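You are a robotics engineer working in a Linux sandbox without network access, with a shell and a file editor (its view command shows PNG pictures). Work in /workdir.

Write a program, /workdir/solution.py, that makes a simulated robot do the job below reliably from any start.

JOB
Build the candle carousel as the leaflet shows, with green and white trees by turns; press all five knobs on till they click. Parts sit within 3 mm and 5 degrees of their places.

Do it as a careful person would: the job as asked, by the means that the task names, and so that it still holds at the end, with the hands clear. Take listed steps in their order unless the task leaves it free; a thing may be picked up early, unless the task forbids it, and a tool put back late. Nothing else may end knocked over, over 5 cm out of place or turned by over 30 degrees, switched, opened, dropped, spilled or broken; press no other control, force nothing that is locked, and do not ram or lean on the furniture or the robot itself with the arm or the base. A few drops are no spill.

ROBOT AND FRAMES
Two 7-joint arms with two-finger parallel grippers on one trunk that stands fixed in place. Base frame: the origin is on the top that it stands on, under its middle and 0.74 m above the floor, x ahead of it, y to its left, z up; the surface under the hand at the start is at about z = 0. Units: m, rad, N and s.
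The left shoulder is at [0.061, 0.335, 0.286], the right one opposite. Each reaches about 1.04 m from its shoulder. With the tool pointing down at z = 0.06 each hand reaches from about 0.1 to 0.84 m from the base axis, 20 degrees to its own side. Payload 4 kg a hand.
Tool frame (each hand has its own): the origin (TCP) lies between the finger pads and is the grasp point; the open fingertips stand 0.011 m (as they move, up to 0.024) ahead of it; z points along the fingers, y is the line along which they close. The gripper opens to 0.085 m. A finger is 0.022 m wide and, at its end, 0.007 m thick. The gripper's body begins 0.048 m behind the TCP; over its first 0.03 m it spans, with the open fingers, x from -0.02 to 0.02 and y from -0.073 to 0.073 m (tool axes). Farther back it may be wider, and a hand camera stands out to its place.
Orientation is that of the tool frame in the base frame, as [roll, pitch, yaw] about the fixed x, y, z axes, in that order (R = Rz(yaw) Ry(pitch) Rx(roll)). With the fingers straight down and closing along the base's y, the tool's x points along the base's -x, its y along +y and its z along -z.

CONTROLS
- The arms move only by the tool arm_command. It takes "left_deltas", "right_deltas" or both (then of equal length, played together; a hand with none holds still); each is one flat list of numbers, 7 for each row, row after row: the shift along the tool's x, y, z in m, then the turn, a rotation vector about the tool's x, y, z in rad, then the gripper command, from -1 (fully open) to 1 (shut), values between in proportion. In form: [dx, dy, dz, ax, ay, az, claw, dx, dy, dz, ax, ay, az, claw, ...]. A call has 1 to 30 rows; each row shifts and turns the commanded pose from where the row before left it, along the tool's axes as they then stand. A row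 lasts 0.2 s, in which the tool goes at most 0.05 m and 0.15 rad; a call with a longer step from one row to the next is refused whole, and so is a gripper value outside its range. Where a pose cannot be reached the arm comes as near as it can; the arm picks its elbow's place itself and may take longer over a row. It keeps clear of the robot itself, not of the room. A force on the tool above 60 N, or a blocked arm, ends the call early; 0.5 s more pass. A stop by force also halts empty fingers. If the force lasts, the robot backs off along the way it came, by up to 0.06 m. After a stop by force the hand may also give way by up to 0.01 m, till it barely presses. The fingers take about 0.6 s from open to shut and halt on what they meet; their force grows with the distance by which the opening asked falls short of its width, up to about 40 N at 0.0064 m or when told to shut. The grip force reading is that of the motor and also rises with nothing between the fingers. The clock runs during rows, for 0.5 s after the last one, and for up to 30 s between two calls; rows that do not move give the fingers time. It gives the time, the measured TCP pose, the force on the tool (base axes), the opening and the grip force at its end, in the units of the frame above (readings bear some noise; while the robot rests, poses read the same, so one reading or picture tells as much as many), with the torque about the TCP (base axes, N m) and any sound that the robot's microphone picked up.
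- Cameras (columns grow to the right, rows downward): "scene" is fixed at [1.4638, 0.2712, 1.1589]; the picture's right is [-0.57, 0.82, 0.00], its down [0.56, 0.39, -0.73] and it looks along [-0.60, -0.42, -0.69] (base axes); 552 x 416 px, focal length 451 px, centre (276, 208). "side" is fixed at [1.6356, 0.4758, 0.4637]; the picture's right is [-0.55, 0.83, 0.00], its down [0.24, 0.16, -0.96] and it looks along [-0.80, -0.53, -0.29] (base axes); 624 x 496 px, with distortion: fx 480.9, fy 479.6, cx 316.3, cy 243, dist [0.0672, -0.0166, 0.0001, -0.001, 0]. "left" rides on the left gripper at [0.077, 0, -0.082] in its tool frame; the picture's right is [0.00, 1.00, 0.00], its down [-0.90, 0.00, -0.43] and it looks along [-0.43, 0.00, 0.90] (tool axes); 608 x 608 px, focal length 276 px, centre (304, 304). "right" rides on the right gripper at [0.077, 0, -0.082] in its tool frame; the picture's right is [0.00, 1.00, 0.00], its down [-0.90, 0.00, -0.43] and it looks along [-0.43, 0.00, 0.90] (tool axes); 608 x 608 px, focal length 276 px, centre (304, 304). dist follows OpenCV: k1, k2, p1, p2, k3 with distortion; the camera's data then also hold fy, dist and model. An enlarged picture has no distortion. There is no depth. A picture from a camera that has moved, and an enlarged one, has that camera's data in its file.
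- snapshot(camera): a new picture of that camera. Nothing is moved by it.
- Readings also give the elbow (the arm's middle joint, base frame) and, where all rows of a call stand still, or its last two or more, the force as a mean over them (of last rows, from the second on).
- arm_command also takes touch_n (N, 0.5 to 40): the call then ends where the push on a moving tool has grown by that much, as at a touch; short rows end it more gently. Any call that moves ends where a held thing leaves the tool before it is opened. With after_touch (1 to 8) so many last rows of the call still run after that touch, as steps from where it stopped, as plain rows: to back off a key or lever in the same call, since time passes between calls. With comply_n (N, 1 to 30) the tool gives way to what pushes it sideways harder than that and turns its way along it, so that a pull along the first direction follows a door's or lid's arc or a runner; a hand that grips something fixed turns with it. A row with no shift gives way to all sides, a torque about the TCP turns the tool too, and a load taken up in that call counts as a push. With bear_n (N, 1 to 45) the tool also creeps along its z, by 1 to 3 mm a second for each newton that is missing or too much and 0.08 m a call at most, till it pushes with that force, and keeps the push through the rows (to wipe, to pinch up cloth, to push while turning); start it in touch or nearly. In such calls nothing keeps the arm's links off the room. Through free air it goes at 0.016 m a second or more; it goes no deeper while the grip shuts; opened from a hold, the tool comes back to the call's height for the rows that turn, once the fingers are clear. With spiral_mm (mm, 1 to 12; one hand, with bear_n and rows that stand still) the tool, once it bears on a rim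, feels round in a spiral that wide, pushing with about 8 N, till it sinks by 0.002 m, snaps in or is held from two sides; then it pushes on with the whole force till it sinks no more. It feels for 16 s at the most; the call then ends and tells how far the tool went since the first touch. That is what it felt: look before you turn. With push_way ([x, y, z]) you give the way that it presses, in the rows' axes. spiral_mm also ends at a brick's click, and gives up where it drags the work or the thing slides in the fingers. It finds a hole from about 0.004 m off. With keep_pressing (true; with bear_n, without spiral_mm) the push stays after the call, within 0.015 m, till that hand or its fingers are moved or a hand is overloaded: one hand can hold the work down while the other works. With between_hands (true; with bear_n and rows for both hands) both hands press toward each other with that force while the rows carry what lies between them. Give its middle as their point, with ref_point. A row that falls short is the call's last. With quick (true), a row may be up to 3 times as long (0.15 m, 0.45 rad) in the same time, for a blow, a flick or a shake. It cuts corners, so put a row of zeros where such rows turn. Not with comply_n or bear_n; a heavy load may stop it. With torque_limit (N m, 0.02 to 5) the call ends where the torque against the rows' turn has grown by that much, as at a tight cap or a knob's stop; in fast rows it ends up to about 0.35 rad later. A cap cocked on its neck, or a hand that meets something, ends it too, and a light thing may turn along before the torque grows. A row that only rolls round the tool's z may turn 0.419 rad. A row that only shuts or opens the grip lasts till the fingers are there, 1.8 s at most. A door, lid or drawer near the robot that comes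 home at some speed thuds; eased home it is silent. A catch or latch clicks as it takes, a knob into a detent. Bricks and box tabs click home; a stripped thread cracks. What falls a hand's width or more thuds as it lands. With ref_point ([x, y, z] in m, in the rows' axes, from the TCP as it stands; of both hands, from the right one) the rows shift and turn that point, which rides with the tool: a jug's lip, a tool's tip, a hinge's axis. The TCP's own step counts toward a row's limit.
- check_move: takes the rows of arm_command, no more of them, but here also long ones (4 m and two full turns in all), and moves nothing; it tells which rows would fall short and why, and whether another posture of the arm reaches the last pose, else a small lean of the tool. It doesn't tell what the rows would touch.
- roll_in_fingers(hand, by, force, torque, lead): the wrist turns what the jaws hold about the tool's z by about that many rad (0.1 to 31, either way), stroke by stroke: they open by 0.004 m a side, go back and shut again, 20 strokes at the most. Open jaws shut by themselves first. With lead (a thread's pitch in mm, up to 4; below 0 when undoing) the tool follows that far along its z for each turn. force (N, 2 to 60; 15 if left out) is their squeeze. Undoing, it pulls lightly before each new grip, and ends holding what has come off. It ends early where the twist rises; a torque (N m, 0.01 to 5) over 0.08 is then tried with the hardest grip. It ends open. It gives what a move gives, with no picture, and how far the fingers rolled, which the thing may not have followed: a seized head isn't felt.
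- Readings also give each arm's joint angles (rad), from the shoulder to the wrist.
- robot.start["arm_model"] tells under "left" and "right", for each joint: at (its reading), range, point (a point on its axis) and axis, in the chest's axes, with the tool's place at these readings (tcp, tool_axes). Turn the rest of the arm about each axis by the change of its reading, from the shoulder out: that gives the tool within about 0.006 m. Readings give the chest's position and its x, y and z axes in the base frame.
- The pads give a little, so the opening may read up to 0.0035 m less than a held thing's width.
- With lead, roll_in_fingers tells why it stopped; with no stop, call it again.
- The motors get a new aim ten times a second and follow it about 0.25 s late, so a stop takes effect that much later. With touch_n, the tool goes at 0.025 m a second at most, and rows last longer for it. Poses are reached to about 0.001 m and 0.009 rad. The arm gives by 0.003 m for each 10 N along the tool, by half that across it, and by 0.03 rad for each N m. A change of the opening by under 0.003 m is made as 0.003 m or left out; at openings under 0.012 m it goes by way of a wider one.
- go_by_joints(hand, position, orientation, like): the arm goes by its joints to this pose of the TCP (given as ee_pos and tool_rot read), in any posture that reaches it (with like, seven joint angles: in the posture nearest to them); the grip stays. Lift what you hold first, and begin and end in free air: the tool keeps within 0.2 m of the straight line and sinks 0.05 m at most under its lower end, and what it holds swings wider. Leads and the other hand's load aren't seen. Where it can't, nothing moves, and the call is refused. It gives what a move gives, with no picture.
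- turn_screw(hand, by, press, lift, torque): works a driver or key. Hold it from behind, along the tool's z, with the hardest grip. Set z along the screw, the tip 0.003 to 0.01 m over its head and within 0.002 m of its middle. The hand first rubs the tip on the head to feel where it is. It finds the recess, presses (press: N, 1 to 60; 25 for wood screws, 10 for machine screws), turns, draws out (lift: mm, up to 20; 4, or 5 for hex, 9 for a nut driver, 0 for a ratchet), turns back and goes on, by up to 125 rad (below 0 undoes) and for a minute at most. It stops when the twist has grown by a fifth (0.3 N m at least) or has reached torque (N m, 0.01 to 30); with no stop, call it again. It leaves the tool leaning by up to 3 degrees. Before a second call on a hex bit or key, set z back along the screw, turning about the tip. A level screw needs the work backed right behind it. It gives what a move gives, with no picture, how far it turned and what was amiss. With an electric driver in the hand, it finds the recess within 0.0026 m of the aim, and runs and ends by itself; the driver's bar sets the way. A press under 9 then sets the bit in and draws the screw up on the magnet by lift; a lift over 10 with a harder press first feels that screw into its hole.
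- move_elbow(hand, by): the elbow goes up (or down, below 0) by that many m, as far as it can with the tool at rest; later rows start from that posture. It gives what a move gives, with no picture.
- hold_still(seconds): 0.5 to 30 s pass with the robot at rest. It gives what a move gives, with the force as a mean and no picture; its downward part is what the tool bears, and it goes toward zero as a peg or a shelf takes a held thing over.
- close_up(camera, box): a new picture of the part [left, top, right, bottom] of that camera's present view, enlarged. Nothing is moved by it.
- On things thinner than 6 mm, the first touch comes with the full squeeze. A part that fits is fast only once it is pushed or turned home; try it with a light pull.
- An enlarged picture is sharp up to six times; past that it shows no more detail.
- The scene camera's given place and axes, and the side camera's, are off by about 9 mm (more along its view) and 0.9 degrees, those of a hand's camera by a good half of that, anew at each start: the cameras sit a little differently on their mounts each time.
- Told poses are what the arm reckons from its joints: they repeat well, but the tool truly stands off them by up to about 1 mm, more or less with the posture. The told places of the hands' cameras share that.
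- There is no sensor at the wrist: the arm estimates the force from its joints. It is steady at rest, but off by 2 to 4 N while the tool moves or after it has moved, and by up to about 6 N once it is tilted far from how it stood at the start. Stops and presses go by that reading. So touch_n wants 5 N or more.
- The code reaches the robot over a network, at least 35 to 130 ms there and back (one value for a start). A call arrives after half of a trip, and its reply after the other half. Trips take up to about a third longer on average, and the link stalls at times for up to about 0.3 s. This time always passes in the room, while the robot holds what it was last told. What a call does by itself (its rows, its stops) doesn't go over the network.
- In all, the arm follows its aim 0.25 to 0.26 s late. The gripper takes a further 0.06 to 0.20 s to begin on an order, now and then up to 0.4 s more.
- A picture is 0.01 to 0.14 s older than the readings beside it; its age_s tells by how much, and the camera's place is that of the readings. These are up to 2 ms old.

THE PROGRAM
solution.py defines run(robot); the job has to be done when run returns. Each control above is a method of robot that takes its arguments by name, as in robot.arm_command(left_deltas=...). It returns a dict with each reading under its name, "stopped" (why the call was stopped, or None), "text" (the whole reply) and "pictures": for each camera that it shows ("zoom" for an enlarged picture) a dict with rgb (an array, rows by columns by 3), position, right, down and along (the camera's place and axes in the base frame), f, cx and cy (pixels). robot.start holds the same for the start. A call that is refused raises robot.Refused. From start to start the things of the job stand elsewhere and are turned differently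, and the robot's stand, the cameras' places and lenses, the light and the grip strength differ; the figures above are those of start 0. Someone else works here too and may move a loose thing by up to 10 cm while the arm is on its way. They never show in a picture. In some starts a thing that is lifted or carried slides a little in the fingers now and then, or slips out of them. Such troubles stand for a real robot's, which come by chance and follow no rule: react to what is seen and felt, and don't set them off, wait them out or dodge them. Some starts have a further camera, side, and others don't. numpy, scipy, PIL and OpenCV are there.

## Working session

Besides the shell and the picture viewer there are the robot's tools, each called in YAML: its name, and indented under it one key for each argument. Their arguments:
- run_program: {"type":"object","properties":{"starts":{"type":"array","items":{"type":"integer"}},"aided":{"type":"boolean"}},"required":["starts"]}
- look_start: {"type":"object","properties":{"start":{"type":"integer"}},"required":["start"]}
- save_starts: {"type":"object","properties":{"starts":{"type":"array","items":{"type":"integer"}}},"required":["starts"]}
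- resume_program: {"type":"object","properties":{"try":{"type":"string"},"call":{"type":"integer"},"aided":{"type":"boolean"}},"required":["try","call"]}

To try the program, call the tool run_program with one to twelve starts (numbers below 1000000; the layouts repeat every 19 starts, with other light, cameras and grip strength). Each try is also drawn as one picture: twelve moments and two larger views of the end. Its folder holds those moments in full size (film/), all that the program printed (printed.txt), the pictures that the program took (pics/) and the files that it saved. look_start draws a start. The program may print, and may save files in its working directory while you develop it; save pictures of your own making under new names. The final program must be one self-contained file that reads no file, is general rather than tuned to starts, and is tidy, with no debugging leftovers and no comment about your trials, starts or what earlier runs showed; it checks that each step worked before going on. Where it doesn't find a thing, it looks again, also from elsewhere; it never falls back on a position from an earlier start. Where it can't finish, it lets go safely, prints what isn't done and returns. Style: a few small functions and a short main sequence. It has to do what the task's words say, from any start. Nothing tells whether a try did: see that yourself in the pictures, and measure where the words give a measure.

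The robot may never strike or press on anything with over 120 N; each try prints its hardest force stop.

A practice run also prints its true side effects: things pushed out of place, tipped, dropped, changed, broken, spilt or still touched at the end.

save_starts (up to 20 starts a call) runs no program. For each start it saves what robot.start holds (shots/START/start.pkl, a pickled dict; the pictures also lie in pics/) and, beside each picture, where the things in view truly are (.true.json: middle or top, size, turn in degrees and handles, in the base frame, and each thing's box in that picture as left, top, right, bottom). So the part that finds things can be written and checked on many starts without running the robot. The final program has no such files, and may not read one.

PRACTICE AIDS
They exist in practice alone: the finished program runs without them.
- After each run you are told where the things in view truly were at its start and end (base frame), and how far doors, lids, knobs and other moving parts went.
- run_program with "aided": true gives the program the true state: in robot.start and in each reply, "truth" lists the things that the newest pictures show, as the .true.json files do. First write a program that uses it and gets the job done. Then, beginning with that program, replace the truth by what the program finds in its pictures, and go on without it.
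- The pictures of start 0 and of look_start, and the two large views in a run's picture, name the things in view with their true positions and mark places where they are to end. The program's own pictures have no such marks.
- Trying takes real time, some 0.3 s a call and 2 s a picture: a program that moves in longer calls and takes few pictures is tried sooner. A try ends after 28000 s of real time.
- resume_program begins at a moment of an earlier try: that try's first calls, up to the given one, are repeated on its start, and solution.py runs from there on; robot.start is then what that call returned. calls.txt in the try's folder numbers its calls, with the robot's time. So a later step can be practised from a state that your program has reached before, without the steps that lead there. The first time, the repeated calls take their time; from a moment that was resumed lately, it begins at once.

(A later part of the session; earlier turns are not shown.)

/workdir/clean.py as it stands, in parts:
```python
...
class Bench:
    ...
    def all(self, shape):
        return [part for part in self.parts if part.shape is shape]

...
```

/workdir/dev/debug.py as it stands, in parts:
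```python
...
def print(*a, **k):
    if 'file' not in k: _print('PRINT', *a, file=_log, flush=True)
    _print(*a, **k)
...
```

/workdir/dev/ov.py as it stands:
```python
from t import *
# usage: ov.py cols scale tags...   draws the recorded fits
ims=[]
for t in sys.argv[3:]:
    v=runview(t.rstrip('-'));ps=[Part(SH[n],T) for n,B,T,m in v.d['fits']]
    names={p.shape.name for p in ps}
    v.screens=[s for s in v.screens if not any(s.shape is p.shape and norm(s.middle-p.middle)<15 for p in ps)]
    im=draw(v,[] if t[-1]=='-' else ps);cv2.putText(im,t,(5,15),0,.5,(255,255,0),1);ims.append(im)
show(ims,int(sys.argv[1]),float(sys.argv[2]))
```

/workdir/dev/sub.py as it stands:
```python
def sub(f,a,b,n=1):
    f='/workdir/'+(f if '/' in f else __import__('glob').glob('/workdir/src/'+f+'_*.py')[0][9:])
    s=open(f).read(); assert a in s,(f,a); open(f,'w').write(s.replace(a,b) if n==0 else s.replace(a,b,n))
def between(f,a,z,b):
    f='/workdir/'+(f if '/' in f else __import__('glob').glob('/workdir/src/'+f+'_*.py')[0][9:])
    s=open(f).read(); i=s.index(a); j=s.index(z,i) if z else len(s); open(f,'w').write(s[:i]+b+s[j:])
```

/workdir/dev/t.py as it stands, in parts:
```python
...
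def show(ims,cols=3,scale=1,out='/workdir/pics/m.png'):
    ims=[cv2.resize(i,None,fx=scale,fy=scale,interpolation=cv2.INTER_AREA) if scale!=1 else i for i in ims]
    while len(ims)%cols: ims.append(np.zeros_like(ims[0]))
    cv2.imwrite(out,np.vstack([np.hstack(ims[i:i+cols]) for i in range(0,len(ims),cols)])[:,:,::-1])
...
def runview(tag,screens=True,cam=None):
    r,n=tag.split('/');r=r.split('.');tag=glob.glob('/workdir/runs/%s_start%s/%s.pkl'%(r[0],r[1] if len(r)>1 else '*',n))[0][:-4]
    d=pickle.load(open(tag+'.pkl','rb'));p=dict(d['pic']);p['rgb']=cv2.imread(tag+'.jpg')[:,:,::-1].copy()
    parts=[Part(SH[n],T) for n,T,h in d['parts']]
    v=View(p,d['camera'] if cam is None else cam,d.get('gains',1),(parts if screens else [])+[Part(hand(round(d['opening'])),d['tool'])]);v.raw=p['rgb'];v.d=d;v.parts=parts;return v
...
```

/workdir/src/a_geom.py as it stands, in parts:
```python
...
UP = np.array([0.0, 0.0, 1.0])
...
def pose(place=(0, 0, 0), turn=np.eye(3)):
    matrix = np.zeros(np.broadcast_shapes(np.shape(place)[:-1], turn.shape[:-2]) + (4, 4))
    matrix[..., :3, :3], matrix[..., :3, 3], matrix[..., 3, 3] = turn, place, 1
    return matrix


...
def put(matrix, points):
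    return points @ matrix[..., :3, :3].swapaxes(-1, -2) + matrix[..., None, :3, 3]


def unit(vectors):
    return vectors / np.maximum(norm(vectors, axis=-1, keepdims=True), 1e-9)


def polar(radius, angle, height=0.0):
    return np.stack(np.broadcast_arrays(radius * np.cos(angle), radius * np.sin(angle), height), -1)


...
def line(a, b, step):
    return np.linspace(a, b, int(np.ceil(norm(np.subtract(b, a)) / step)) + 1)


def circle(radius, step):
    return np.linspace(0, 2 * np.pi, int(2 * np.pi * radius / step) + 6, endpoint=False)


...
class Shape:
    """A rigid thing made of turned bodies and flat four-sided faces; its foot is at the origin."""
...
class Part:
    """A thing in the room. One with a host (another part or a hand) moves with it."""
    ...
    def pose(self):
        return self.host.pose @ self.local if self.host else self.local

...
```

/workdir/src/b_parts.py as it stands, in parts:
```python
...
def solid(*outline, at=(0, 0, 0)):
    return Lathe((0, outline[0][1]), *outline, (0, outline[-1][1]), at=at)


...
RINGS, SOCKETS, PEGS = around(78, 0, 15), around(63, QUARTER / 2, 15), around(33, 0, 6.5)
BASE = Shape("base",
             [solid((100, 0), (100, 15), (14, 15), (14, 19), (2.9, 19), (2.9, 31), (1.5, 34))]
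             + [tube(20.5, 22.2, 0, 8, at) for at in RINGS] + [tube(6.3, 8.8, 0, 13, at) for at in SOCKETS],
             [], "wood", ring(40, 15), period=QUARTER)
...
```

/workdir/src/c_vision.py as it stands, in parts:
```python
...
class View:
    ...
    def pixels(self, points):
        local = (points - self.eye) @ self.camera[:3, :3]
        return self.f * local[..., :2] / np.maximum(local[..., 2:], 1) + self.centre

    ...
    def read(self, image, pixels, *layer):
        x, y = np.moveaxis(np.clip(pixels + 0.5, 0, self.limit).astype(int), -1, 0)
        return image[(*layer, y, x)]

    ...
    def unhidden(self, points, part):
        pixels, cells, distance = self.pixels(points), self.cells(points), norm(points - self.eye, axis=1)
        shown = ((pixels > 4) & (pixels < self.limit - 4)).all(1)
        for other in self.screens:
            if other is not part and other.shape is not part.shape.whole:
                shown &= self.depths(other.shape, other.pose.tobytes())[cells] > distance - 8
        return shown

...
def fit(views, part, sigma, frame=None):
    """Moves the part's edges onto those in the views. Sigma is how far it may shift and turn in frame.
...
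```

```bash
cd /workdir; for s in 4 5; do echo == $s; cat runs/019_start$s/printed.txt | tail -5; tail -5 runs/019_start$s/log.txt | cut -c1-250; tail -3 runs/019_start$s/calls.txt; done; grep -H "RESID\|^CAL" runs/019_start*/log.txt | cut -c10-190; grep -H "^real" runs/019_start*/log.txt; free -m; ls -la --time-style=full-iso runs/019_start*/film.png
```

```text
== 4
CAL left [4.0, 0.7, -1.1, 3.5, 6.9, -6.7] [624.4, 4.3, 0.0] tilt 0.0 dir 0 yaw 4.5 TRUE err [-0.6, 0.3, -0.0] tilt 0 yaw 95.0 gains [0.9  0.89 0.85]
  l t135 1  [621.2, -7.2, 232.7] [-105.0, 0.2, 0.0] err [-0.2, 0.0, -0.0] F [0.1, -0.5, -1.6] w 85.3 q [0.4, 1.0, -0.5, 0.6, 0.4, 1.6, 1.2]   by fly
  l t140 23  [494.9, 305.0, 456.9] [-90.2, -0.1, 20.0] err [0.9, 0.4, 1.0] F [0.0, -1.1, -0.6] w 85.3 q [-0.5, 0.4, -0.6, 1.0, -0.1, 1.8, 1.5]   by fly
  l t142 4  [494.3, 303.8, 455.7] [-90.3, -0.1, 19.9] err [0.3, -0.8, -0.2] F [0.6, 0.0, -0.7] w 85.3 q [-0.5, 0.4, -0.6, 1.0, -0.1, 1.8, 1.5]   by fly
v015 left by look_from zoom 1.0 real 141
71 140.5 s arm_command
72 141.8 s arm_command
73 141.9 s snapshot
== 5
  r t185 4  [470.0, -429.0, 369.9] [0.2, 0.0, -0.2] err [0.0, 1.0, -0.1] F [-0.2, -0.9, 1.3] w 85.1 q [0.1, 0.3, 0.5, 1.4, -0.1, 1.5, 0.4]   by fly
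  l t186 1  [470.1, 430.1, 370.2] [0.0, -0.1, -0.2] err [-0.0, 0.1, 0.0] F [0.9, -1.0, -1.1] w 85.1 q [-0.5, 0.3, -0.3, 1.3, 0.1, 1.5, 0.2]   by fly
  l t189 12  [542.8, 267.9, 310.0] [-7.6, 0.4, 11.5] err [0.0, -0.2, -0.1] F [0.2, 0.7, -1.5] w 85.1 q [-0.2, 0.3, -0.4, 1.5, 0.2, 1.1, -0.1]   by fly
  l t191 4  [542.2, 268.4, 304.4] [-7.9, -0.1, 11.6] err [-0.6, 0.3, -0.2] F [-1.0, 1.2, -1.5] w 85.1 q [-0.2, 0.3, -0.4, 1.5, 0.2, 1.1, -0.1]   by fly
v018 left by look_from zoom 2.1 real 220
88 189.4 s arm_command
89 190.8 s arm_command
90 190.9 s close_up
start1/log.txt:RESID n 42 max 1.4 rms 0.69
start1/log.txt:CAL right [-3.1, 2.0, -2.1, 13.0, -7.2, 0.1] [556.7, 80.2, 0.0] tilt 0.0 dir 0 yaw 4.8 TRUE err [-0.3, -0.8, 0.0] tilt 0 yaw 95.0 gains [1.12 1.09 1.01]
start1/log.txt:RESID n 42 max 1.1 rms 0.44
start1/log.txt:CAL left [-2.1, 1.1, 5.5, -1.2, -0.4, 4.0] [556.5, 80.6, 0.0] tilt 0.0 dir 0 yaw 4.7 TRUE err [-0.5, -0.4, -0.0] tilt 0 yaw 95.0 gains [1.15 1.08 0.98]
start2/log.txt:RESID n 42 max 1.0 rms 0.44
start2/log.txt:CAL right [3.1, -3.5, -0.9, 0.7, -7.9, 3.2] [608.0, 55.1, 0.0] tilt 0.0 dir 0 yaw 89.9 TRUE err [-1.0, 0.1, 0.0] tilt 0 yaw 90.0 gains [1.24 1.22 1.17]
start2/log.txt:RESID n 42 max 1.1 rms 0.41
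start2/log.txt:CAL left [-0.0, 1.8, -5.0, -2.1, 2.6, 6.6] [608.7, 55.2, 0.0] tilt 0.0 dir 0 yaw 89.7 TRUE err [-0.3, 0.2, -0.0] tilt 0 yaw 90.0 gains [1.16 1.12 1.05]
start3/log.txt:RESID n 42 max 1.0 rms 0.38
start3/log.txt:CAL right [0.8, 2.5, -1.0, -10.0, 1.9, 1.2] [563.2, 72.0, 0.0] tilt 0.0 dir 0 yaw 82.0 TRUE err [0.2, -0.0, -0.0] tilt 0 yaw 82.0 gains [1.11 1.04 0.95]
start3/log.txt:RESID n 42 max 1.7 rms 0.52
start3/log.txt:CAL left [-9.9, 2.4, -8.7, -4.0, 5.1, 3.7] [564.3, 72.9, 0.0] tilt 0.0 dir 0 yaw 82.1 TRUE err [1.3, 0.9, -0.0] tilt 0 yaw 82.0 gains [1.06 1.   0.94]
start4/log.txt:RESID n 42 max 1.1 rms 0.45
start4/log.txt:CAL right [4.2, 0.0, -0.1, 4.5, -2.0, 6.7] [624.8, 3.7, 0.0] tilt 0.0 dir 0 yaw 4.5 TRUE err [-0.2, -0.3, -0.0] tilt 0 yaw 95.0 gains [1.08 1.02 0.96]
start4/log.txt:RESID n 42 max 1.4 rms 0.62
start4/log.txt:CAL left [4.0, 0.7, -1.1, 3.5, 6.9, -6.7] [624.4, 4.3, 0.0] tilt 0.0 dir 0 yaw 4.5 TRUE err [-0.6, 0.3, -0.0] tilt 0 yaw 95.0 gains [0.9  0.89 0.85]
start5/log.txt:RESID n 42 max 1.6 rms 0.54
start5/log.txt:CAL right [-3.3, -0.2, 0.2, -6.9, 1.7, -1.9] [619.1, -18.9, 0.0] tilt 0.0 dir 0 yaw 0.7 TRUE err [0.1, 0.1, -0.0] tilt 0 yaw -89.0 gains [1.06 1.03 1.  ]
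start5/log.txt:RESID n 42 max 1.0 rms 0.42
start5/log.txt:CAL left [-1.2, 4.5, -4.1, -1.3, 6.7, 3.3] [619.3, -19.2, 0.0] tilt 0.0 dir 0 yaw 0.6 TRUE err [0.3, -0.2, 0.0] tilt 0 yaw -89.0 gains [1.01 0.96 0.9 ]
start6/log.txt:RESID n 42 max 0.6 rms 0.34
start6/log.txt:CAL right [-2.1, -1.5, 7.8, -6.7, -1.9, -1.0] [622.7, 25.8, 0.0] tilt 0.0 dir 0 yaw -0.1 TRUE err [-0.3, -0.2, 0.0] tilt 0 yaw 90.0 gains [1.11 1.09 1.03]
start6/log.txt:RESID n 42 max 1.1 rms 0.43
start6/log.txt:CAL left [-1.3, -2.3, 4.9, -5.5, 9.2, 6.8] [622.7, 25.8, 0.0] tilt 0.0 dir 0 yaw 0.1 TRUE err [-0.3, -0.2, 0.0] tilt 0 yaw 90.0 gains [1.03 1.01 0.96]
start7/log.txt:RESID n 42 max 1.0 rms 0.41
start7/log.txt:CAL right [5.8, 1.2, 8.4, -0.7, -5.6, 9.2] [538.8, 67.1, 0.0] tilt 0.0 dir 0 yaw -8.4 TRUE err [-0.2, 0.1, -0.0] tilt 0 yaw 81.0 gains [1.1  1.11 1.09]
start7/log.txt:RESID n 42 max 1.2 rms 0.44
start7/log.txt:CAL left [-0.9, 1.2, 5.1, -0.2, -2.7, 10.1] [539.0, 67.1, 0.0] tilt 0.0 dir 0 yaw -8.5 TRUE err [-0.0, 0.1, 0.0] tilt 0 yaw 81.0 gains [1.17 1.15 1.1 ]
start8/log.txt:RESID n 42 max 1.3 rms 0.53
start8/log.txt:CAL right [2.2, -1.8, -0.0, -4.5, 4.5, -6.1] [591.7, 7.8, 0.0] tilt 0.0 dir 0 yaw -2.7 TRUE err [-1.3, 0.8, 0.0] tilt 0 yaw 87.0 gains [1.1  1.1  1.07]
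start8/log.txt:RESID n 42 max 1.9 rms 0.72
start8/log.txt:CAL left [-0.7, -5.6, -2.3, -3.5, -1.6, -4.3] [592.2, 8.1, 0.0] tilt 0.0 dir 0 yaw -2.6 TRUE err [-0.8, 1.1, 0.0] tilt 0 yaw 87.0 gains [1.06 0.99 0.93]
runs/019_start1/log.txt:real 2758.272596359253
runs/019_start2/log.txt:real 2689.979083776474
runs/019_start3/log.txt:real 1649.4781436920166
runs/019_start6/log.txt:real 2267.7933695316315
runs/019_start7/log.txt:real 1505.459359407425
runs/019_start8/log.txt:real 1953.6336863040924
               total        used        free      shared  buff/cache   available
Mem:            3984         282        3792          13          67        3702
Swap:              0           0           0
-rw-r--r-- 1 agent agent 1480382 1970-01-01 00:00:00.000000000 +0000 runs/019_start1/film.png
-rw-r--r-- 1 agent agent 1509957 1970-01-01 00:00:00.000000000 +0000 runs/019_start2/film.png
-rw-r--r-- 1 agent agent 1453156 1970-01-01 00:00:00.000000000 +0000 runs/019_start3/film.png
-rw-r--r-- 1 agent agent 1477552 1970-01-01 00:00:00.000000000 +0000 runs/019_start4/film.png
-rw-r--r-- 1 agent agent 1486231 1970-01-01 00:00:00.000000000 +0000 runs/019_start5/film.png
-rw-r--r-- 1 agent agent 1454039 1970-01-01 00:00:00.000000000 +0000 runs/019_start6/film.png
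-rw-r--r-- 1 agent agent 1508095 1970-01-01 00:00:00.000000000 +0000 runs/019_start7/film.png
-rw-r--r-- 1 agent agent 1467340 1970-01-01 00:00:00.000000000 +0000 runs/019_start8/film.png
```

```bash
cd /workdir && dmesg 2>/dev/null | tail -3; cat /sys/fs/cgroup/memory.events 2>/dev/null; for s in 1 2 3 6 7 8; do echo "== $s"; grep -B4 "PRINT.*\(both\|not where\)" runs/019_start$s/log.txt | grep "m 0\.\(0\|1\)" | sed 's/tilt.*moved/moved/; s/tint [0-9.]* //; s/^ *//' | cut -c1-130 | head -9; done
```

```text
== 1
locate v020 turntable m 0.06 [493.4, 261.9, 6.0] moved [-0.7, -10.5, 0.0] TRUE err [-16.5, -37.1, 0.0] tilt 0 yaw 0.0
refit v071 pillar's tip m 0.00 [599.4, 129.6, 119.5] moved [0.0, 0.0, 0.0] 
refit v078 pillar's tip m 0.00 [599.4, 128.4, 119.5] moved [0.0, 0.0, 0.0] 
refit v085 pillar's tip m 0.00 [594.3, 132.5, 119.5] moved [0.0, 0.0, -0.0] 
refit v092 pillar's tip m 0.00 [599.7, 128.1, 119.5] moved [-0.0, -0.0, -0.0] 
refit v099 pillar's tip m 0.00 [594.9, 131.8, 119.5] moved [0.0, 0.0, 0.0] 
== 2
refit v084 pillar's tip m 0.00 [670.6, 40.3, 119.5] moved [0.0, -0.0, -0.0] 
refit v091 roof m 0.14 [609.8, 55.2, 113.5] moved [0.0, 0.0, 0.0] TRUE err [0.8, 0.2, 0.5] tilt 0 yaw -60.0
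refit v091 pillar's tip m 0.00 [654.2, 10.5, 119.5] moved [0.0, 0.0, 0.0] 
refit v111 roof m 0.11 [609.0, 55.2, 113.5] moved [0.0, -0.0, 0.0] TRUE err [1.0, 0.2, 0.5] tilt 0 yaw -59.0
refit v118 roof m 0.10 [608.9, 55.2, 113.5] moved [0.0, 0.0, 0.0] TRUE err [0.9, 0.2, 0.5] tilt 0 yaw -59.0
refit v125 roof m 0.14 [608.7, 55.4, 113.5] moved [-0.0, 0.0, 0.0] TRUE err [0.7, 0.4, 0.5] tilt 0 yaw -59.0
refit v132 roof m 0.08 [609.1, 55.6, 113.5] moved [0.0, -0.0, 0.0] TRUE err [1.1, 0.6, 0.5] tilt 0 yaw -59.0
refit v139 roof m 0.12 [608.8, 55.1, 113.5] moved [-0.0, 0.0, 0.0] TRUE err [0.8, 0.1, 0.5] tilt 0 yaw -59.0
refit v146 roof m 0.11 [608.8, 55.4, 113.5] moved [0.0, -0.0, 0.0] TRUE err [0.8, 0.4, 0.5] tilt 0 yaw -59.0
== 3
refit v058 base m 0.14 [563.5, 72.4, -0.0] moved [0.0, 0.0, -0.0] TRUE err [0.5, 0.4, -0.0] tilt 0 yaw 82.0
refit v065 base m 0.16 [564.3, 72.8, -0.0] moved [0.0, -0.0, -0.0] TRUE err [1.3, 0.8, -0.0] tilt 0 yaw 82.0
refit v072 base m 0.19 [563.8, 73.1, -0.0] moved [0.0, -0.0, -0.0] TRUE err [0.8, 1.1, -0.0] tilt 0 yaw 82.0
refit v079 base m 0.19 [564.1, 73.1, 0.0] moved [-0.0, 0.0, 0.0] TRUE err [1.1, 1.1, 0.0] tilt 0 yaw 82.0
refit v086 base m 0.19 [563.8, 73.1, -0.0] moved [0.0, -0.0, -0.0] TRUE err [0.8, 1.1, -0.0] tilt 0 yaw 82.0
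refit v093 base m 0.17 [564.7, 73.0, -0.0] moved [0.0, 0.0, 0.0] TRUE err [1.7, 1.0, -0.0] tilt 0 yaw 82.0
== 6
locate v041 pillar m 0.19 [578.2, 70.3, 49.8] moved [-0.0, 0.1, 0.0] TRUE err [-1.5, 0.9, -0.7] tilt 0 yaw -61.0
refit v094 base m 0.16 [623.1, 25.7, -0.0] moved [0.0, 0.0, 0.0] TRUE err [0.1, -0.3, -0.0] tilt 0 yaw 90.0
refit v101 base m 0.15 [623.3, 26.2, -0.0] moved [0.0, -0.0, 0.0] TRUE err [0.3, 0.2, -0.0] tilt 0 yaw 90.0
refit v108 base m 0.15 [622.9, 26.1, -0.0] moved [0.0, -0.0, 0.0] TRUE err [-0.1, 0.1, -0.0] tilt 0 yaw 90.0
refit v115 base m 0.14 [623.0, 26.3, -0.0] moved [0.0, 0.0, 0.0] TRUE err [-0.0, 0.3, -0.0] tilt 0 yaw 90.0
refit v122 base m 0.15 [623.1, 26.2, -0.0] moved [0.0, 0.0, -0.0] TRUE err [0.1, 0.2, -0.0] tilt 0 yaw 90.0
refit v129 base m 0.17 [623.3, 26.1, -0.0] moved [0.0, 0.0, -0.0] TRUE err [0.3, 0.1, -0.0] tilt 0 yaw 90.0
== 7
locate v059 candle m 0.07 [638.5, -59.6, -0.0] moved [-7.7, 0.9, 0.0] TRUE err [-4.5, -0.6, -8.5] tilt 34 yaw 19.0
locate v066 candle m 0.12 [643.2, -65.2, 0.0] moved [-3.2, -4.3, 0.0] TRUE err [0.2, -6.2, -8.5] tilt 34 yaw 19.0
locate v073 candle m 0.13 [643.0, -65.1, 0.0] moved [-3.4, -4.4, 0.0] TRUE err [-0.0, -6.1, -8.5] tilt 34 yaw 19.0
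locate v080 candle m 0.12 [642.6, -64.3, 0.0] moved [-4.0, -3.2, 0.0] TRUE err [-0.4, -5.3, -8.5] tilt 34 yaw 19.0
locate v087 candle m 0.13 [642.9, -65.3, 0.0] moved [-3.6, -4.6, 0.0] TRUE err [-0.1, -6.3, -8.5] tilt 34 yaw 19.0
== 8
refit v073 pillar's tip m 0.00 [638.9, 51.6, 119.5] moved [-0.0, 0.0, 0.0] 
refit v080 pillar's tip m 0.00 [638.7, 51.5, 119.5] moved [0.0, -0.0, 0.0] 
locate v086 knob m 0.03 [678.8, -134.4, 6.0] moved [9.1, 0.9, -0.0] 
```

```bash
cd /workdir/dev && python3 ov.py 3 0.75 019.1/v071 019.8/v073 019.3/v058 019.6/v094 019.6/v041 019.7/v059
```

```text
(no output)
```

View /workdir/pics/m.png

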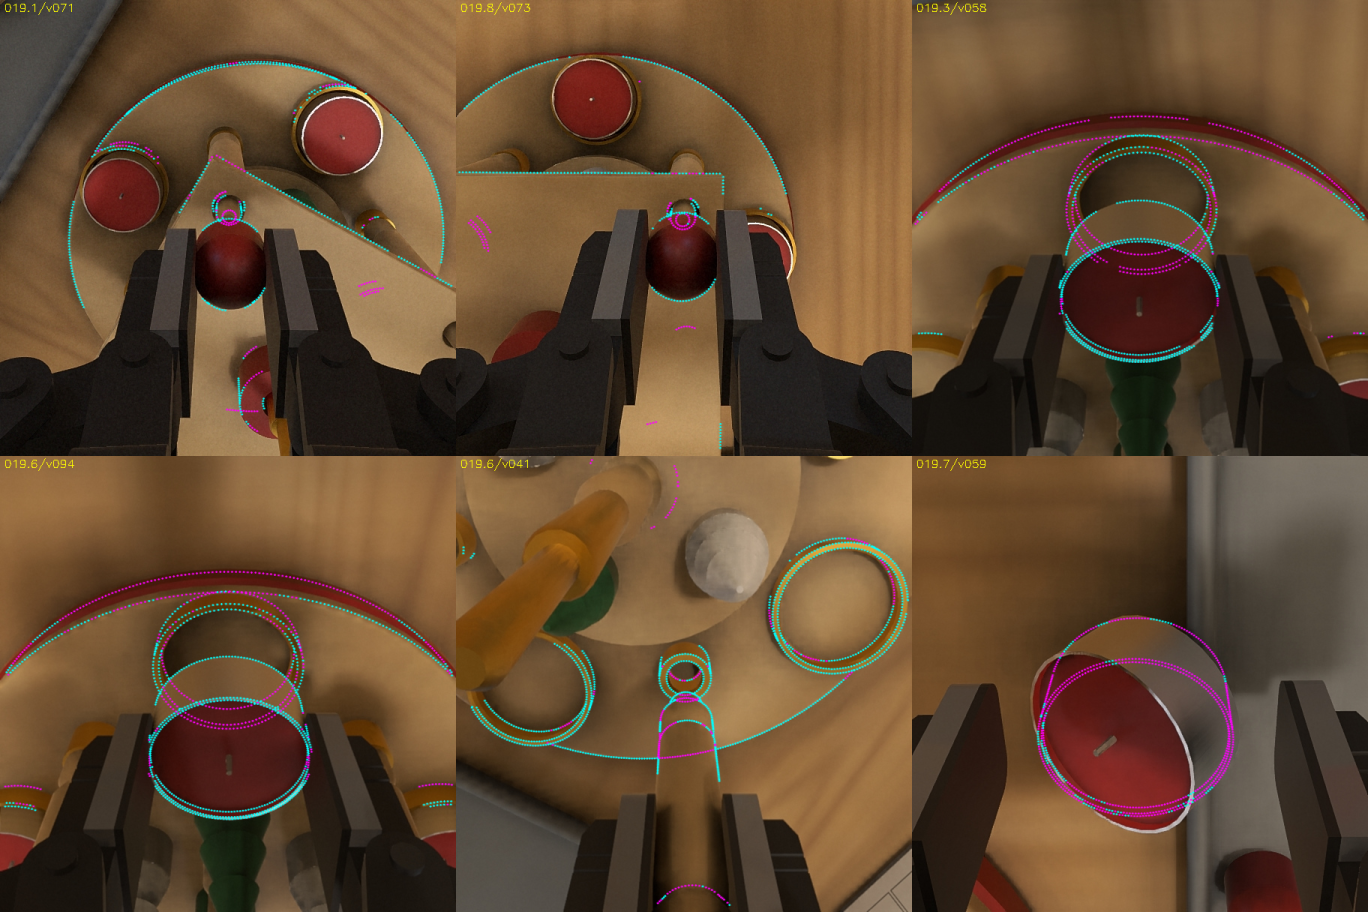

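```bash
cd /workdir && ./lg 019 2 "CHOOSE roof" 400 230 | grep -E "roof|lower|PRINT" | grep -v "search.*\(base\|tray\)" | sed 's/stopped in row.*by/STOP by/; s/{.touch_n.: 6}//; s/tint [0-9.]* //' | head -34; echo; ./lg 019 6 "CHOOSE candle" 600 230 | grep -E "candle|lower|PRINT" | grep -v "search" | sed 's/stopped in row.*by/STOP by/; s/{.touch_n.: 6}//; s/tint [0-9.]* //' | head -24
```

```text
CHOOSE roof goal [608.6 55.2 113.5] tilt 0.1 dir -106 yaw 90 ('left' '[553.9 427.2 6] tilt 0 dir -55 yaw 89.9' 'grasp' '[553.9 427.2 38] [89.9 0 0]') 0.2s
 locate v062 roof m 0.51 [553.8 427.5 6] tilt 0 dir 33 yaw 89.9 moved [-0.1 0.3 -0.1] TRUE err [-0.2 0.5 0] tilt 0 yaw 90
 l t747 5  [554.5 427.5 37.9] [89.6 0.1 -0.1] err [0.7 0 -0.1] F [-1.1 0.7 0.2] w 36 by lower
 locate v063 roof m 0.47 [608.6 55 190.3] tilt 0.3 dir -171 yaw -89.9 moved [-0.1 0.3 -0.7] TRUE err [0.6 0 -0.7] tilt 0 yaw -90
 l t766 30  [608.7 54.8 160] [-90.6 0 -0.2] err [-0.4 0.1 -0.3] F [0.4 1.5 0.5] w 24.8 by lower
 l t768 13  [609 54.6 149.6] [-90.6 0 -0.2] err [0.4 -0.1 4.5] F [-1 -0.9 2.2] w 24.8 STOP by lower
 locate v064 roof m 0.24 [607.5 53.4 190.4] tilt 0.7 dir -94 yaw -90.4 moved [-1.6 -1.6 -0.1] TRUE err [-1.5 -0.7 3.4] tilt 0 yaw -90
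 l t778 30  [611 56.3 178.5] [-90.3 0 0.6] err [0.3 -0.5 18.1] F [-0.5 -0.4 0.9] w 24.8 STOP by lower
 locate v065 roof m 0.27 [608.3 56.3 191] tilt 0.4 dir -79 yaw -90.3 moved [-0.3 1.1 0] TRUE err [-1.7 0.2 4] tilt 1 yaw -90
 l t787 30  [610.8 55.2 178.7] [-90.3 0.2 1] err [0.1 -0.8 18.3] F [-1.1 1.5 1.9] w 24.8 STOP by lower
PRINT the roof does not go into its place; looking again
 l t798 4  [552.3 427 50.8] [90.1 0.2 1.3] err [0.4 0.3 0.1] F [0 1.3 0.6] w 24.8 by lower
 l t801 12  [552.3 426.7 42.6] [90.1 0.1 1.2] err [0.4 0 4.4] F [-1.2 -0.8 0.8] w 24.8 STOP by lower
 search 0.7s v069 roof m 0.69 [552.4 427 6] tilt 0 dir -39 yaw 89.9 TRUE err [0.4 0 0] tilt 0 yaw 90
CHOOSE roof goal [608.4 55.3 113.5] tilt 0 dir 175 yaw 97 ('left' '[552.4 427 6] tilt 0 dir -39 yaw 89.9' 'grasp' '[552.4 427 38] [89.9 0 0]') 0.2s
 locate v071 roof m 0.56 [552.4 427.3 5.9] tilt 0 dir -128 yaw 89.9 moved [0 0.4 -0.1] TRUE err [0.4 0.3 -0.1] tilt 0 yaw 90
 l t895 5  [552.9 427.2 38.2] [90.3 -0.3 -0.3] err [0.5 -0.1 0.3] F [0.6 0.4 2.1] w 36.7 by lower
 locate v072 roof m 0.44 [608.8 56.4 189.7] tilt 0.7 dir -155 yaw -83.4 moved [0 0.5 -0.5] TRUE err [-0.3 0.4 -0.3] tilt 1 yaw -83
 l t914 30  [609 55.4 160.4] [-82.5 -0.6 -0.3] err [-0.2 0.4 -0.2] F [1 -1.2 3.5] w 24.8 by lower
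 l t916 13  [609.5 54.9 160.1] [-82.5 -0.3 -0.2] err [0.5 -0.3 14.6] F [-0.2 -0.8 2.7] w 24.8 STOP by lower
 locate v073 roof m 0.42 [608 55.6 190.6] tilt 0.6 dir -19 yaw -82.9 moved [-0.1 0.1 -0.1] TRUE err [0.1 0.6 -0.4] tilt 1 yaw -83
 l t926 30  [609.2 54.9 160.2] [-83 -0.3 -0.2] err [0 0 -0.3] F [0.1 -0.5 3] w 24.8 by lower
 l t928 13  [609.6 54.3 160.3] [-83 -0.3 -0.2] err [0.5 -0.7 14.7] F [-1 1.4 2.4] w 24.8 STOP by lower
 locate v074 roof m 0.46 [608.1 55.7 190.4] tilt 0.4 dir 9 yaw -82.8 moved [0 0 0] TRUE err [0.1 0.7 -0.6] tilt 1 yaw -83
 l t938 30  [608.4 55.1 160.4] [-82.5 -0.3 -0.3] err [-0.4 -0.1 -0.4] F [-0.8 0.8 1.9] w 24.8 by lower
 l t940 13  [608.8 54.7 160.4] [-82.5 -0.3 -0.3] err [0.3 -0.4 14.8] F [0.1 0.3 0.9] w 24.8 STOP by lower
PRINT the roof does not go into its place; looking again
 l t952 4  [552.2 427.5 50.4] [90.3 -0.2 0.1] err [0.1 -0.2 -0.6] F [-0.6 -0.9 1.2] w 24.8 by lower
 l t955 11  [552.5 427.7 38.4] [90.3 -0.4 -0.3] err [0.4 0 -0.1] F [0 1 1.7] w 24.8 by lower
 search 1.4s v078 roof m 0.70 [552.8 427.2 6] tilt 0 dir -37 yaw 90 TRUE err [-0.2 0.2 0] tilt 0 yaw 90
CHOOSE roof goal [609.1 55.5 113.5] tilt 0 dir 140 yaw 120.4 ('left' '[552.8 427.2 6] tilt 0 dir -37 yaw 90' 'grasp' '[552.8 427.2 38] [90 0 0]') 0.2s
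 locate v080 roof m 0.46 [552.7 428.2 6] tilt 0 dir -128 yaw 90.3 moved [0 0.9 -0.1] TRUE err [-0.3 1.2 0] tilt 0 yaw 90
 l t1048 5  [552.7 428.7 37.2] [90.3 -0.3 -0.3] err [0 0.6 -0.8] F [0.6 0.4 1.2] w 36.4 by lower
 locate v081 roof m 0.44 [608.9 55.4 190.9] tilt 0.2 dir -159 yaw -59.7 moved [-0.4 0.8 -0.5] TRUE err [-0.1 0.4 -1.1] tilt 0 yaw -60

CHOOSE candle goal [700.9 25.6 15] tilt 0 dir 8 yaw -0.1 ('right' '[737.1 -156.6 6] tilt 0 dir 20 yaw 0' 'grasp' '[744.8 -154.5 39.7] [15 0 5]') 4.0s
 locate v056 candle m 0.53 [737.5 -156.7 6] tilt 0 dir -169 yaw 7.2 moved [0.4 -0.1 0] TRUE err [0.5 0.3 -0.5] tilt 0 yaw -1
 r t707 5  [744.1 -153.8 39.7] [22 0.2 5] err [-0.7 -0.1 0] F [-0.9 -0.7 -0.3] w 48.4 by lower
 locate v057 candle m 0.50 [701 25.6 45.1] tilt 0.4 dir 174 yaw -14.8 moved [-0.3 0.1 -0.2] TRUE err [0 0.6 -0.4] tilt 0 yaw -23
 r t719 11  [710.6 26.6 56] [0.1 0.3 4.6] err [0.4 0.2 7.7] F [-1.7 -0.4 0.5] w 37.9 STOP by lower
 locate v058 candle m 0.51 [702.6 26.6 45.3] tilt 0.7 dir 172 yaw -15.1 moved [0 0 0] TRUE err [-0.5 0.6 -0.2] tilt 0 yaw -23
 r t725 12  [709.9 26.7 55.6] [0.1 0.3 4.6] err [-0.6 0.2 7.3] F [-1 -0.6 -0.5] w 37.9 STOP by lower
 locate v059 candle m 0.52 [703.1 26.6 44.4] tilt 0.4 dir 11 yaw -14.4 moved [0 0 0] TRUE err [0.2 0.6 -0.1] tilt 1 yaw -22
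 r t731 11  [709.4 26.5 54.3] [0.6 0.1 4.3] err [-0.9 0.1 6] F [-1.2 -0.7 -1.7] w 37.9 STOP by lower
PRINT the candle does not go into its place; looking again
 r t740 4  [744.9 -155.9 51.6] [7.7 0.4 4.7] err [-0.2 0 -0.4] F [-0.2 -0.1 -0.7] w 37.9 by lower
 r t743 12  [745 -155.8 39.7] [7.1 0.4 4.7] err [-0.1 0.1 0.2] F [-0.2 0.2 -0.8] w 37.9 by lower
CHOOSE candle goal [701.1 25.8 15] tilt 0 dir -156 yaw 0 ('right' '[737.5 -156.8 6] tilt 0 dir 31 yaw 0' 'grasp' '[742.2 -155.6 39.7] [15 0 5]') 4.1s
 locate v065 candle m 0.53 [737.8 -156.3 6] tilt 0 dir 178 yaw 7.5 moved [0.3 0.6 0] TRUE err [-0.2 0.7 -0.5] tilt 0 yaw -16
 r t846 5  [742.2 -153.6 39.5] [22.2 -0.2 5.1] err [-0.1 0.8 -0.2] F [-1.2 0.2 -0.1] w 48.4 by lower
 locate v066 candle m 0.49 [701.3 26.2 44.5] tilt 0.3 dir -90 yaw -15.4 moved [-0.2 0.2 -0.2] TRUE err [0.3 0.2 0] tilt 0 yaw -38
 r t858 11  [707.4 26.2 53.6] [0.7 -0.2 4.5] err [-0.9 -0.6 5.6] F [0 -0.3 -0.5] w 37.7 STOP by lower
 locate v067 candle m 0.51 [703.1 27.5 45.3] tilt 0.2 dir 77 yaw -15.1 moved [-0.1 0 0] TRUE err [0.1 0.5 -0.2] tilt 0 yaw -38
 r t864 12  [707.2 26.5 54] [0.6 -0.7 4.7] err [-0.9 -0.3 6] F [-1.4 -0.1 -1.1] w 37.7 STOP by lower
 locate v068 candle m 0.51 [703.7 26.9 45.3] tilt 0.4 dir -114 yaw -14.8 moved [0 0 0] TRUE err [-0.3 -0.2 -0.2] tilt 0 yaw -37
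 r t870 11  [708.6 26.6 56.1] [1.3 -0.3 4.8] err [0.3 -0.3 8] F [0 -0.3 -0.8] w 37.7 STOP by lower
PRINT the candle does not go into its place; looking again
 r t879 4  [742.3 -154.5 51.6] [22.9 -0.3 4.9] err [-0.5 -0.4 -0.1] F [-0.4 0.1 0] w 37.7 by lower
 r t882 12  [743.7 -153.8 39.7] [22.8 -0.2 5.3] err [0.9 0.3 0.5] F [-1 1 2.3] w 37.7 by lower
```

```bash
cd /workdir/dev && grep "refit v05[789] base\|refit v06[678] base" ../runs/019_start6/log.txt | cut -c1-170; cat > q3.py <<'EOF'
from t import *
# unwrap the rim: for the part of the rim that faces the camera, show (angle, z) at r=100 and (angle, r) at z=15
ims=[]
for tag in ['017.13/v001','019.6/v057','019.3/v058','019.1/v009','019.8/v004']:
    v=runview(tag); b=[p for p in v.parts if p.shape is BASE][0]
    f=[x for x in v.d['fits'] if x[0]=='base']
    T=f[0][1] if f else b.pose
    im=np.clip(v.raw.astype(float)*(1.8 if v.raw.mean()<90 else 1),0,255).astype(np.uint8)
    for (r,z),c in (((100,0),(0,255,255)),((100,15),(255,255,0))):
        for u in v.pixels(put(T,polar(r,np.arange(0,6.28,0.06),z))): cv2.circle(im,tuple(np.round(u*16).astype(int)),14,c,-1,cv2.LINE_AA,4)
    ims.append(im)
show(ims[:4],2,0.9)
EOF
python3 q3.py
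```

```text
    refit v057 base m 0.26 tint 0.00 [624.5, 26.0, -0.0] tilt 0.0 dir 8 yaw 0.5 moved [1.7, 0.3, 0.0] TRUE err [1.5, -0.0, -0.0] tilt 0 yaw 90.0
    refit v058 base m 0.27 tint 0.00 [624.8, 26.0, -0.0] tilt 0.0 dir 9 yaw 0.5 moved [0.3, 0.0, -0.0] TRUE err [1.8, -0.0, -0.0] tilt 0 yaw 90.0
    refit v059 base m 0.24 tint 0.00 [624.6, 25.9, -0.0] tilt 0.0 dir 10 yaw 0.4 moved [-0.2, -0.1, -0.0] TRUE err [1.6, -0.1, -0.0] tilt 0 yaw 90.0
    refit v066 base m 0.26 tint 0.00 [624.8, 26.1, -0.0] tilt 0.0 dir -130 yaw 0.5 moved [1.7, 0.3, 0.0] TRUE err [1.8, 0.1, -0.0] tilt 0 yaw 90.0
    refit v067 base m 0.26 tint 0.00 [624.6, 26.0, -0.0] tilt 0.0 dir -40 yaw 0.5 moved [-0.2, -0.1, -0.0] TRUE err [1.6, 0.0, -0.0] tilt 0 yaw 90.0
    refit v068 base m 0.26 tint 0.00 [624.8, 26.0, -0.0] tilt 0.0 dir -6 yaw 0.5 moved [0.2, -0.0, -0.0] TRUE err [1.8, 0.0, -0.0] tilt 0 yaw 90.0
```

View /workdir/pics/m.png

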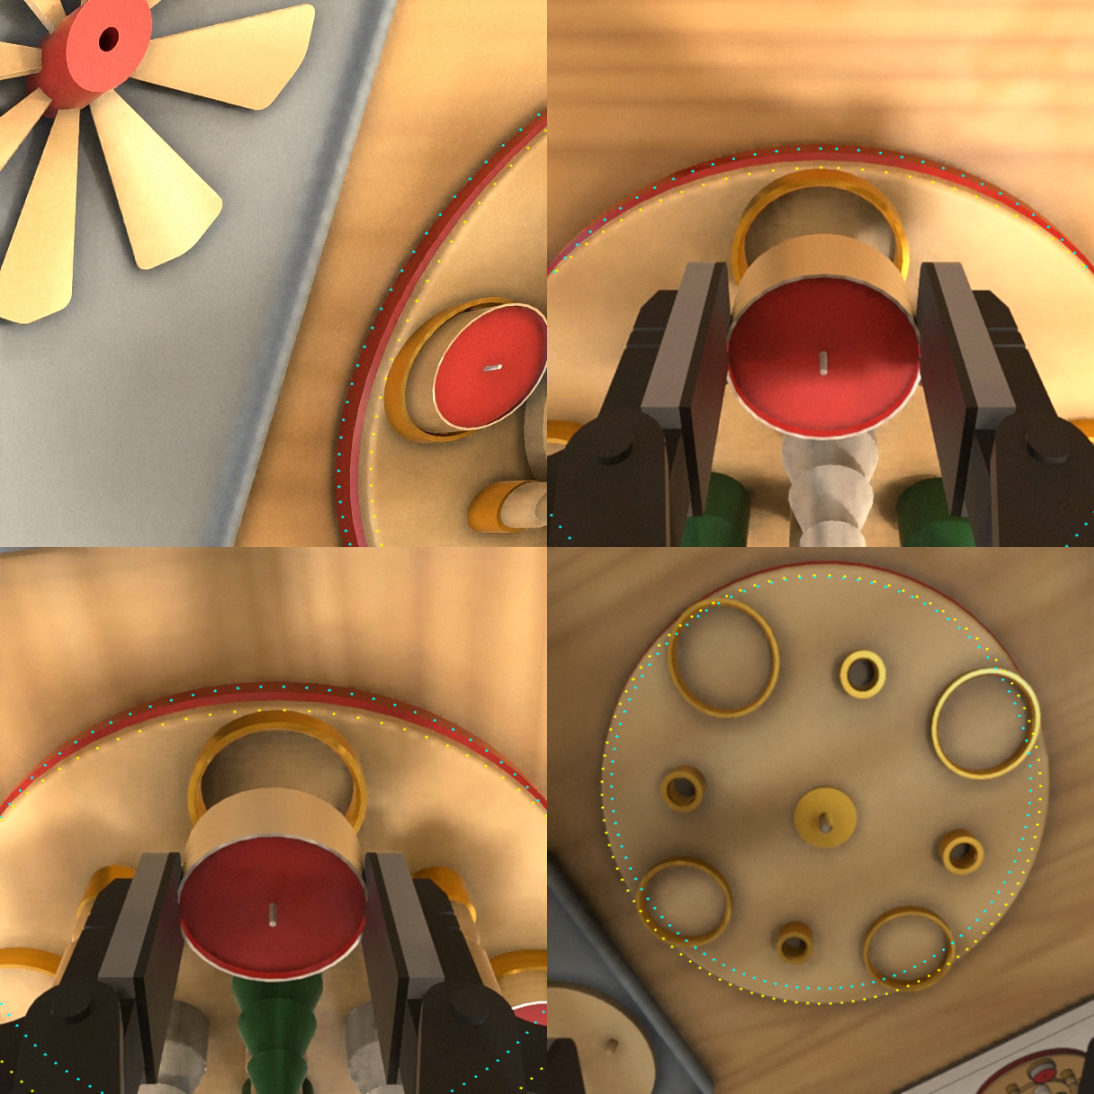

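```bash
cd /workdir/dev && cat > q4.py <<'EOF'
from t import *
import re
INNER=Shape("inner",BASE.lathes[1:]+[solid((14,15),(14,19))],[])
R,Z=np.meshgrid(np.arange(94,107,0.1),np.arange(18,-3,-0.1))
acc=np.zeros(R.shape);cnt=0
for s in (1,2,3,6,7,8):
    log=open('/workdir/runs/019_start%d/log.txt'%s).read()
    tags=re.findall(r'refit (v\d+) base',log)[:26]
    for tag in tags:
        v=runview('019.%d/%s'%(s,tag))
        T=[x for x in v.d['fits'] if x[0]=='base'][0][2]
        v.screens=[q for q in v.screens if q.shape is not BASE]
        p=Part(INNER,T.copy());m,F=fit([v],p,(1.5,1.5,.01,.0005,.0005,.02),pose(T[:3,3]))
        if m<0.25 or np.sqrt(inv(F)[[0,1],[0,1]]).max()>0.12: continue
        eye=put(inv(p.pose),v.eye)[0];b=np.arctan2(eye[1],eye[0]);d=norm(eye[:2])
        if d<108: continue
        for a in b+np.linspace(-1,1,15)*np.arccos(104/d)*0.9:
            c=put(p.pose,polar(101,a,8)[None])
            if not v.unhidden(np.vstack([c,c+8*UP,c-8*UP]),p).all(): continue
            P=put(p.pose,polar(R,a,Z).reshape(-1,3));u=v.pixels(P)
            t=unit(v.pixels(put(p.pose,polar(101,a+.01,8)[None]))-v.pixels(c))[0];n=t[::-1]*(1,-1)
            f=lambda w:sum(cv2.remap(v.lab,(w+k*t).astype(np.float32).reshape(R.shape+(2,)),None,cv2.INTER_LINEAR) for k in range(-4,5,2))/5
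            g=norm(f(u+n*.6)-f(u-n*.6),axis=2)/1.2
            acc+=g/(g+2);cnt+=1
print(cnt);acc/=cnt
np.save('acc.npy',acc)
im=cv2.applyColorMap(((acc-acc.min())/(acc.max()-acc.min())*255).astype(np.uint8),cv2.COLORMAP_JET);im=cv2.resize(im,None,fx=4,fy=4,interpolation=cv2.INTER_NEAREST)
for r in range(94,107,2): cv2.putText(im,str(r),(int((r-94)*40),835),0,.4,(255,255,255));cv2.line(im,(int((r-94)*40),0),(int((r-94)*40),840),(90,90,90))
for z in range(-2,18,2): cv2.putText(im,str(z),(0,int((18-z)*40)),0,.4,(255,255,255));cv2.line(im,(0,int((18-z)*40)),(520,int((18-z)*40)),(90,90,90))
cv2.imwrite('/workdir/pics/m.png',im)
EOF
time python3 q4.py
```

```text
351
real	0m14.657s
user	0m14.771s
sys	0m0.231s
```

View /workdir/pics/m.png

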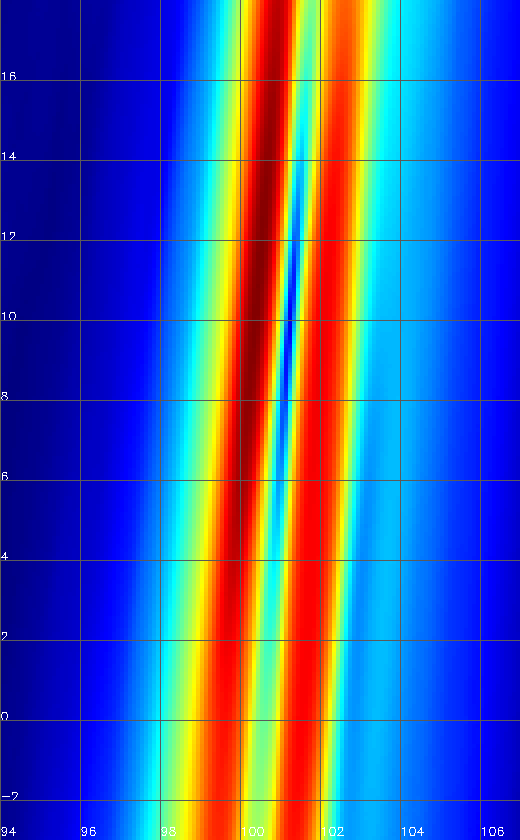

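```bash
cd /workdir/dev && sed -i 's/if d<108: continue/if (d-101)\/eye[2]<0.17: continue/; s/\[:26\]/[:60]/; s/max()>0.12/max()>0.25/; s/m<0.25/m<0.17/; s/\*0.9:/*0.75:/' q4.py && python3 q4.py && python3 - <<'EOF'
import cv2
im=cv2.imread('/workdir/pics/m.png');cv2.imwrite('/workdir/pics/m.png',cv2.resize(im,None,fx=.75,fy=.75,interpolation=cv2.INTER_AREA))
EOF
```

```text
121
```

View /workdir/pics/m.png

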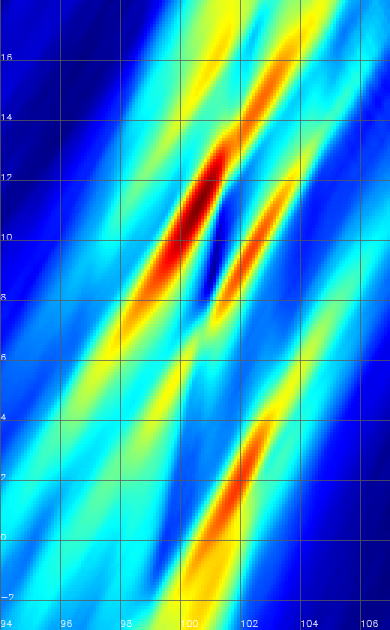

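```bash
cd /workdir && PYTHONPATH=dev python3 - <<'EOF'
from sub import *
sub('b','''             [solid((100, 0), (100, 15), (14, 15), (14, 19), (2.9, 19), (2.9, 31), (1.5, 34))]''','''             [solid((100, 0), (101.8, 2), (101.8, 9.2), (100.2, 11), (100.2, 15), (14, 15), (14, 19), (2.9, 19),
                    (2.9, 31), (1.5, 34))]''')
EOF
cd dev; cat > q5.py <<'EOF'
from t import *
import re
out=[]
views=[]
for s in (1,2,3,6,7,8):
    log=open('/workdir/runs/019_start%d/log.txt'%s).read()
    for tag in re.findall(r'refit (v\d+) base',log)[:20:2]:
        v=runview('019.%d/%s'%(s,tag)); T=[x for x in v.d['fits'] if x[0]=='base'][0][2]
        v.screens=[q for q in v.screens if q.shape is not BASE]
        p=Part(BASE,T.copy());m,F=fit([v],p,(1.5,1.5,.01,.0005,.0005,.02),pose(T[:3,3])); views.append((v,p))
for places,r0,r1,z1 in ((RINGS,18,25,12),(SOCKETS,4,11,17)):
    R,Z=np.meshgrid(np.arange(r0,r1,0.1),np.arange(z1,-2,-0.1));acc=np.zeros(R.shape);cnt=0
    for v,p in views:
        for at in places:
            for a in np.arange(0,6.28,0.4):
                c=put(p.pose,at+polar((r0+r1)/2,a,6)[None])
                if not v.unhidden(np.vstack([c,c+8*UP,c-6*UP]),p).all(): continue
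                u=v.pixels(put(p.pose,at+polar(R,a,Z).reshape(-1,3)))
                t=unit(v.pixels(put(p.pose,at+polar((r0+r1)/2,a+.01,6)[None]))-v.pixels(c))[0];n=t[::-1]*(1,-1)
                f=lambda w:sum(cv2.remap(v.lab,(w+k*t).astype(np.float32).reshape(R.shape+(2,)),None,cv2.INTER_LINEAR) for k in (-1,1))/2
                g=norm(f(u+n*.6)-f(u-n*.6),axis=2)/1.2;acc+=g/(g+2);cnt+=1
    acc/=cnt;print(cnt)
    im=cv2.applyColorMap(((acc-acc.min())/(acc.max()-acc.min())*255).astype(np.uint8),cv2.COLORMAP_JET);im=cv2.resize(im,None,fx=3,fy=3,interpolation=cv2.INTER_NEAREST)
    for r in range(r0,r1): cv2.putText(im,str(r),(int((r-r0)*30),im.shape[0]-5),0,.4,(255,255,255));cv2.line(im,(int((r-r0)*30),0),(int((r-r0)*30),840),(90,90,90))
    for z in range(0,z1,2): cv2.putText(im,str(z),(0,int((z1-z)*30)),0,.4,(255,255,255));cv2.line(im,(0,int((z1-z)*30)),(520,int((z1-z)*30)),(90,90,90))
    out.append(np.pad(im,((0,570-im.shape[0]),(0,10),(0,0))))
cv2.imwrite('/workdir/pics/m.png',np.hstack(out))
EOF
python3 q5.py
```

```text
1756
1604
```

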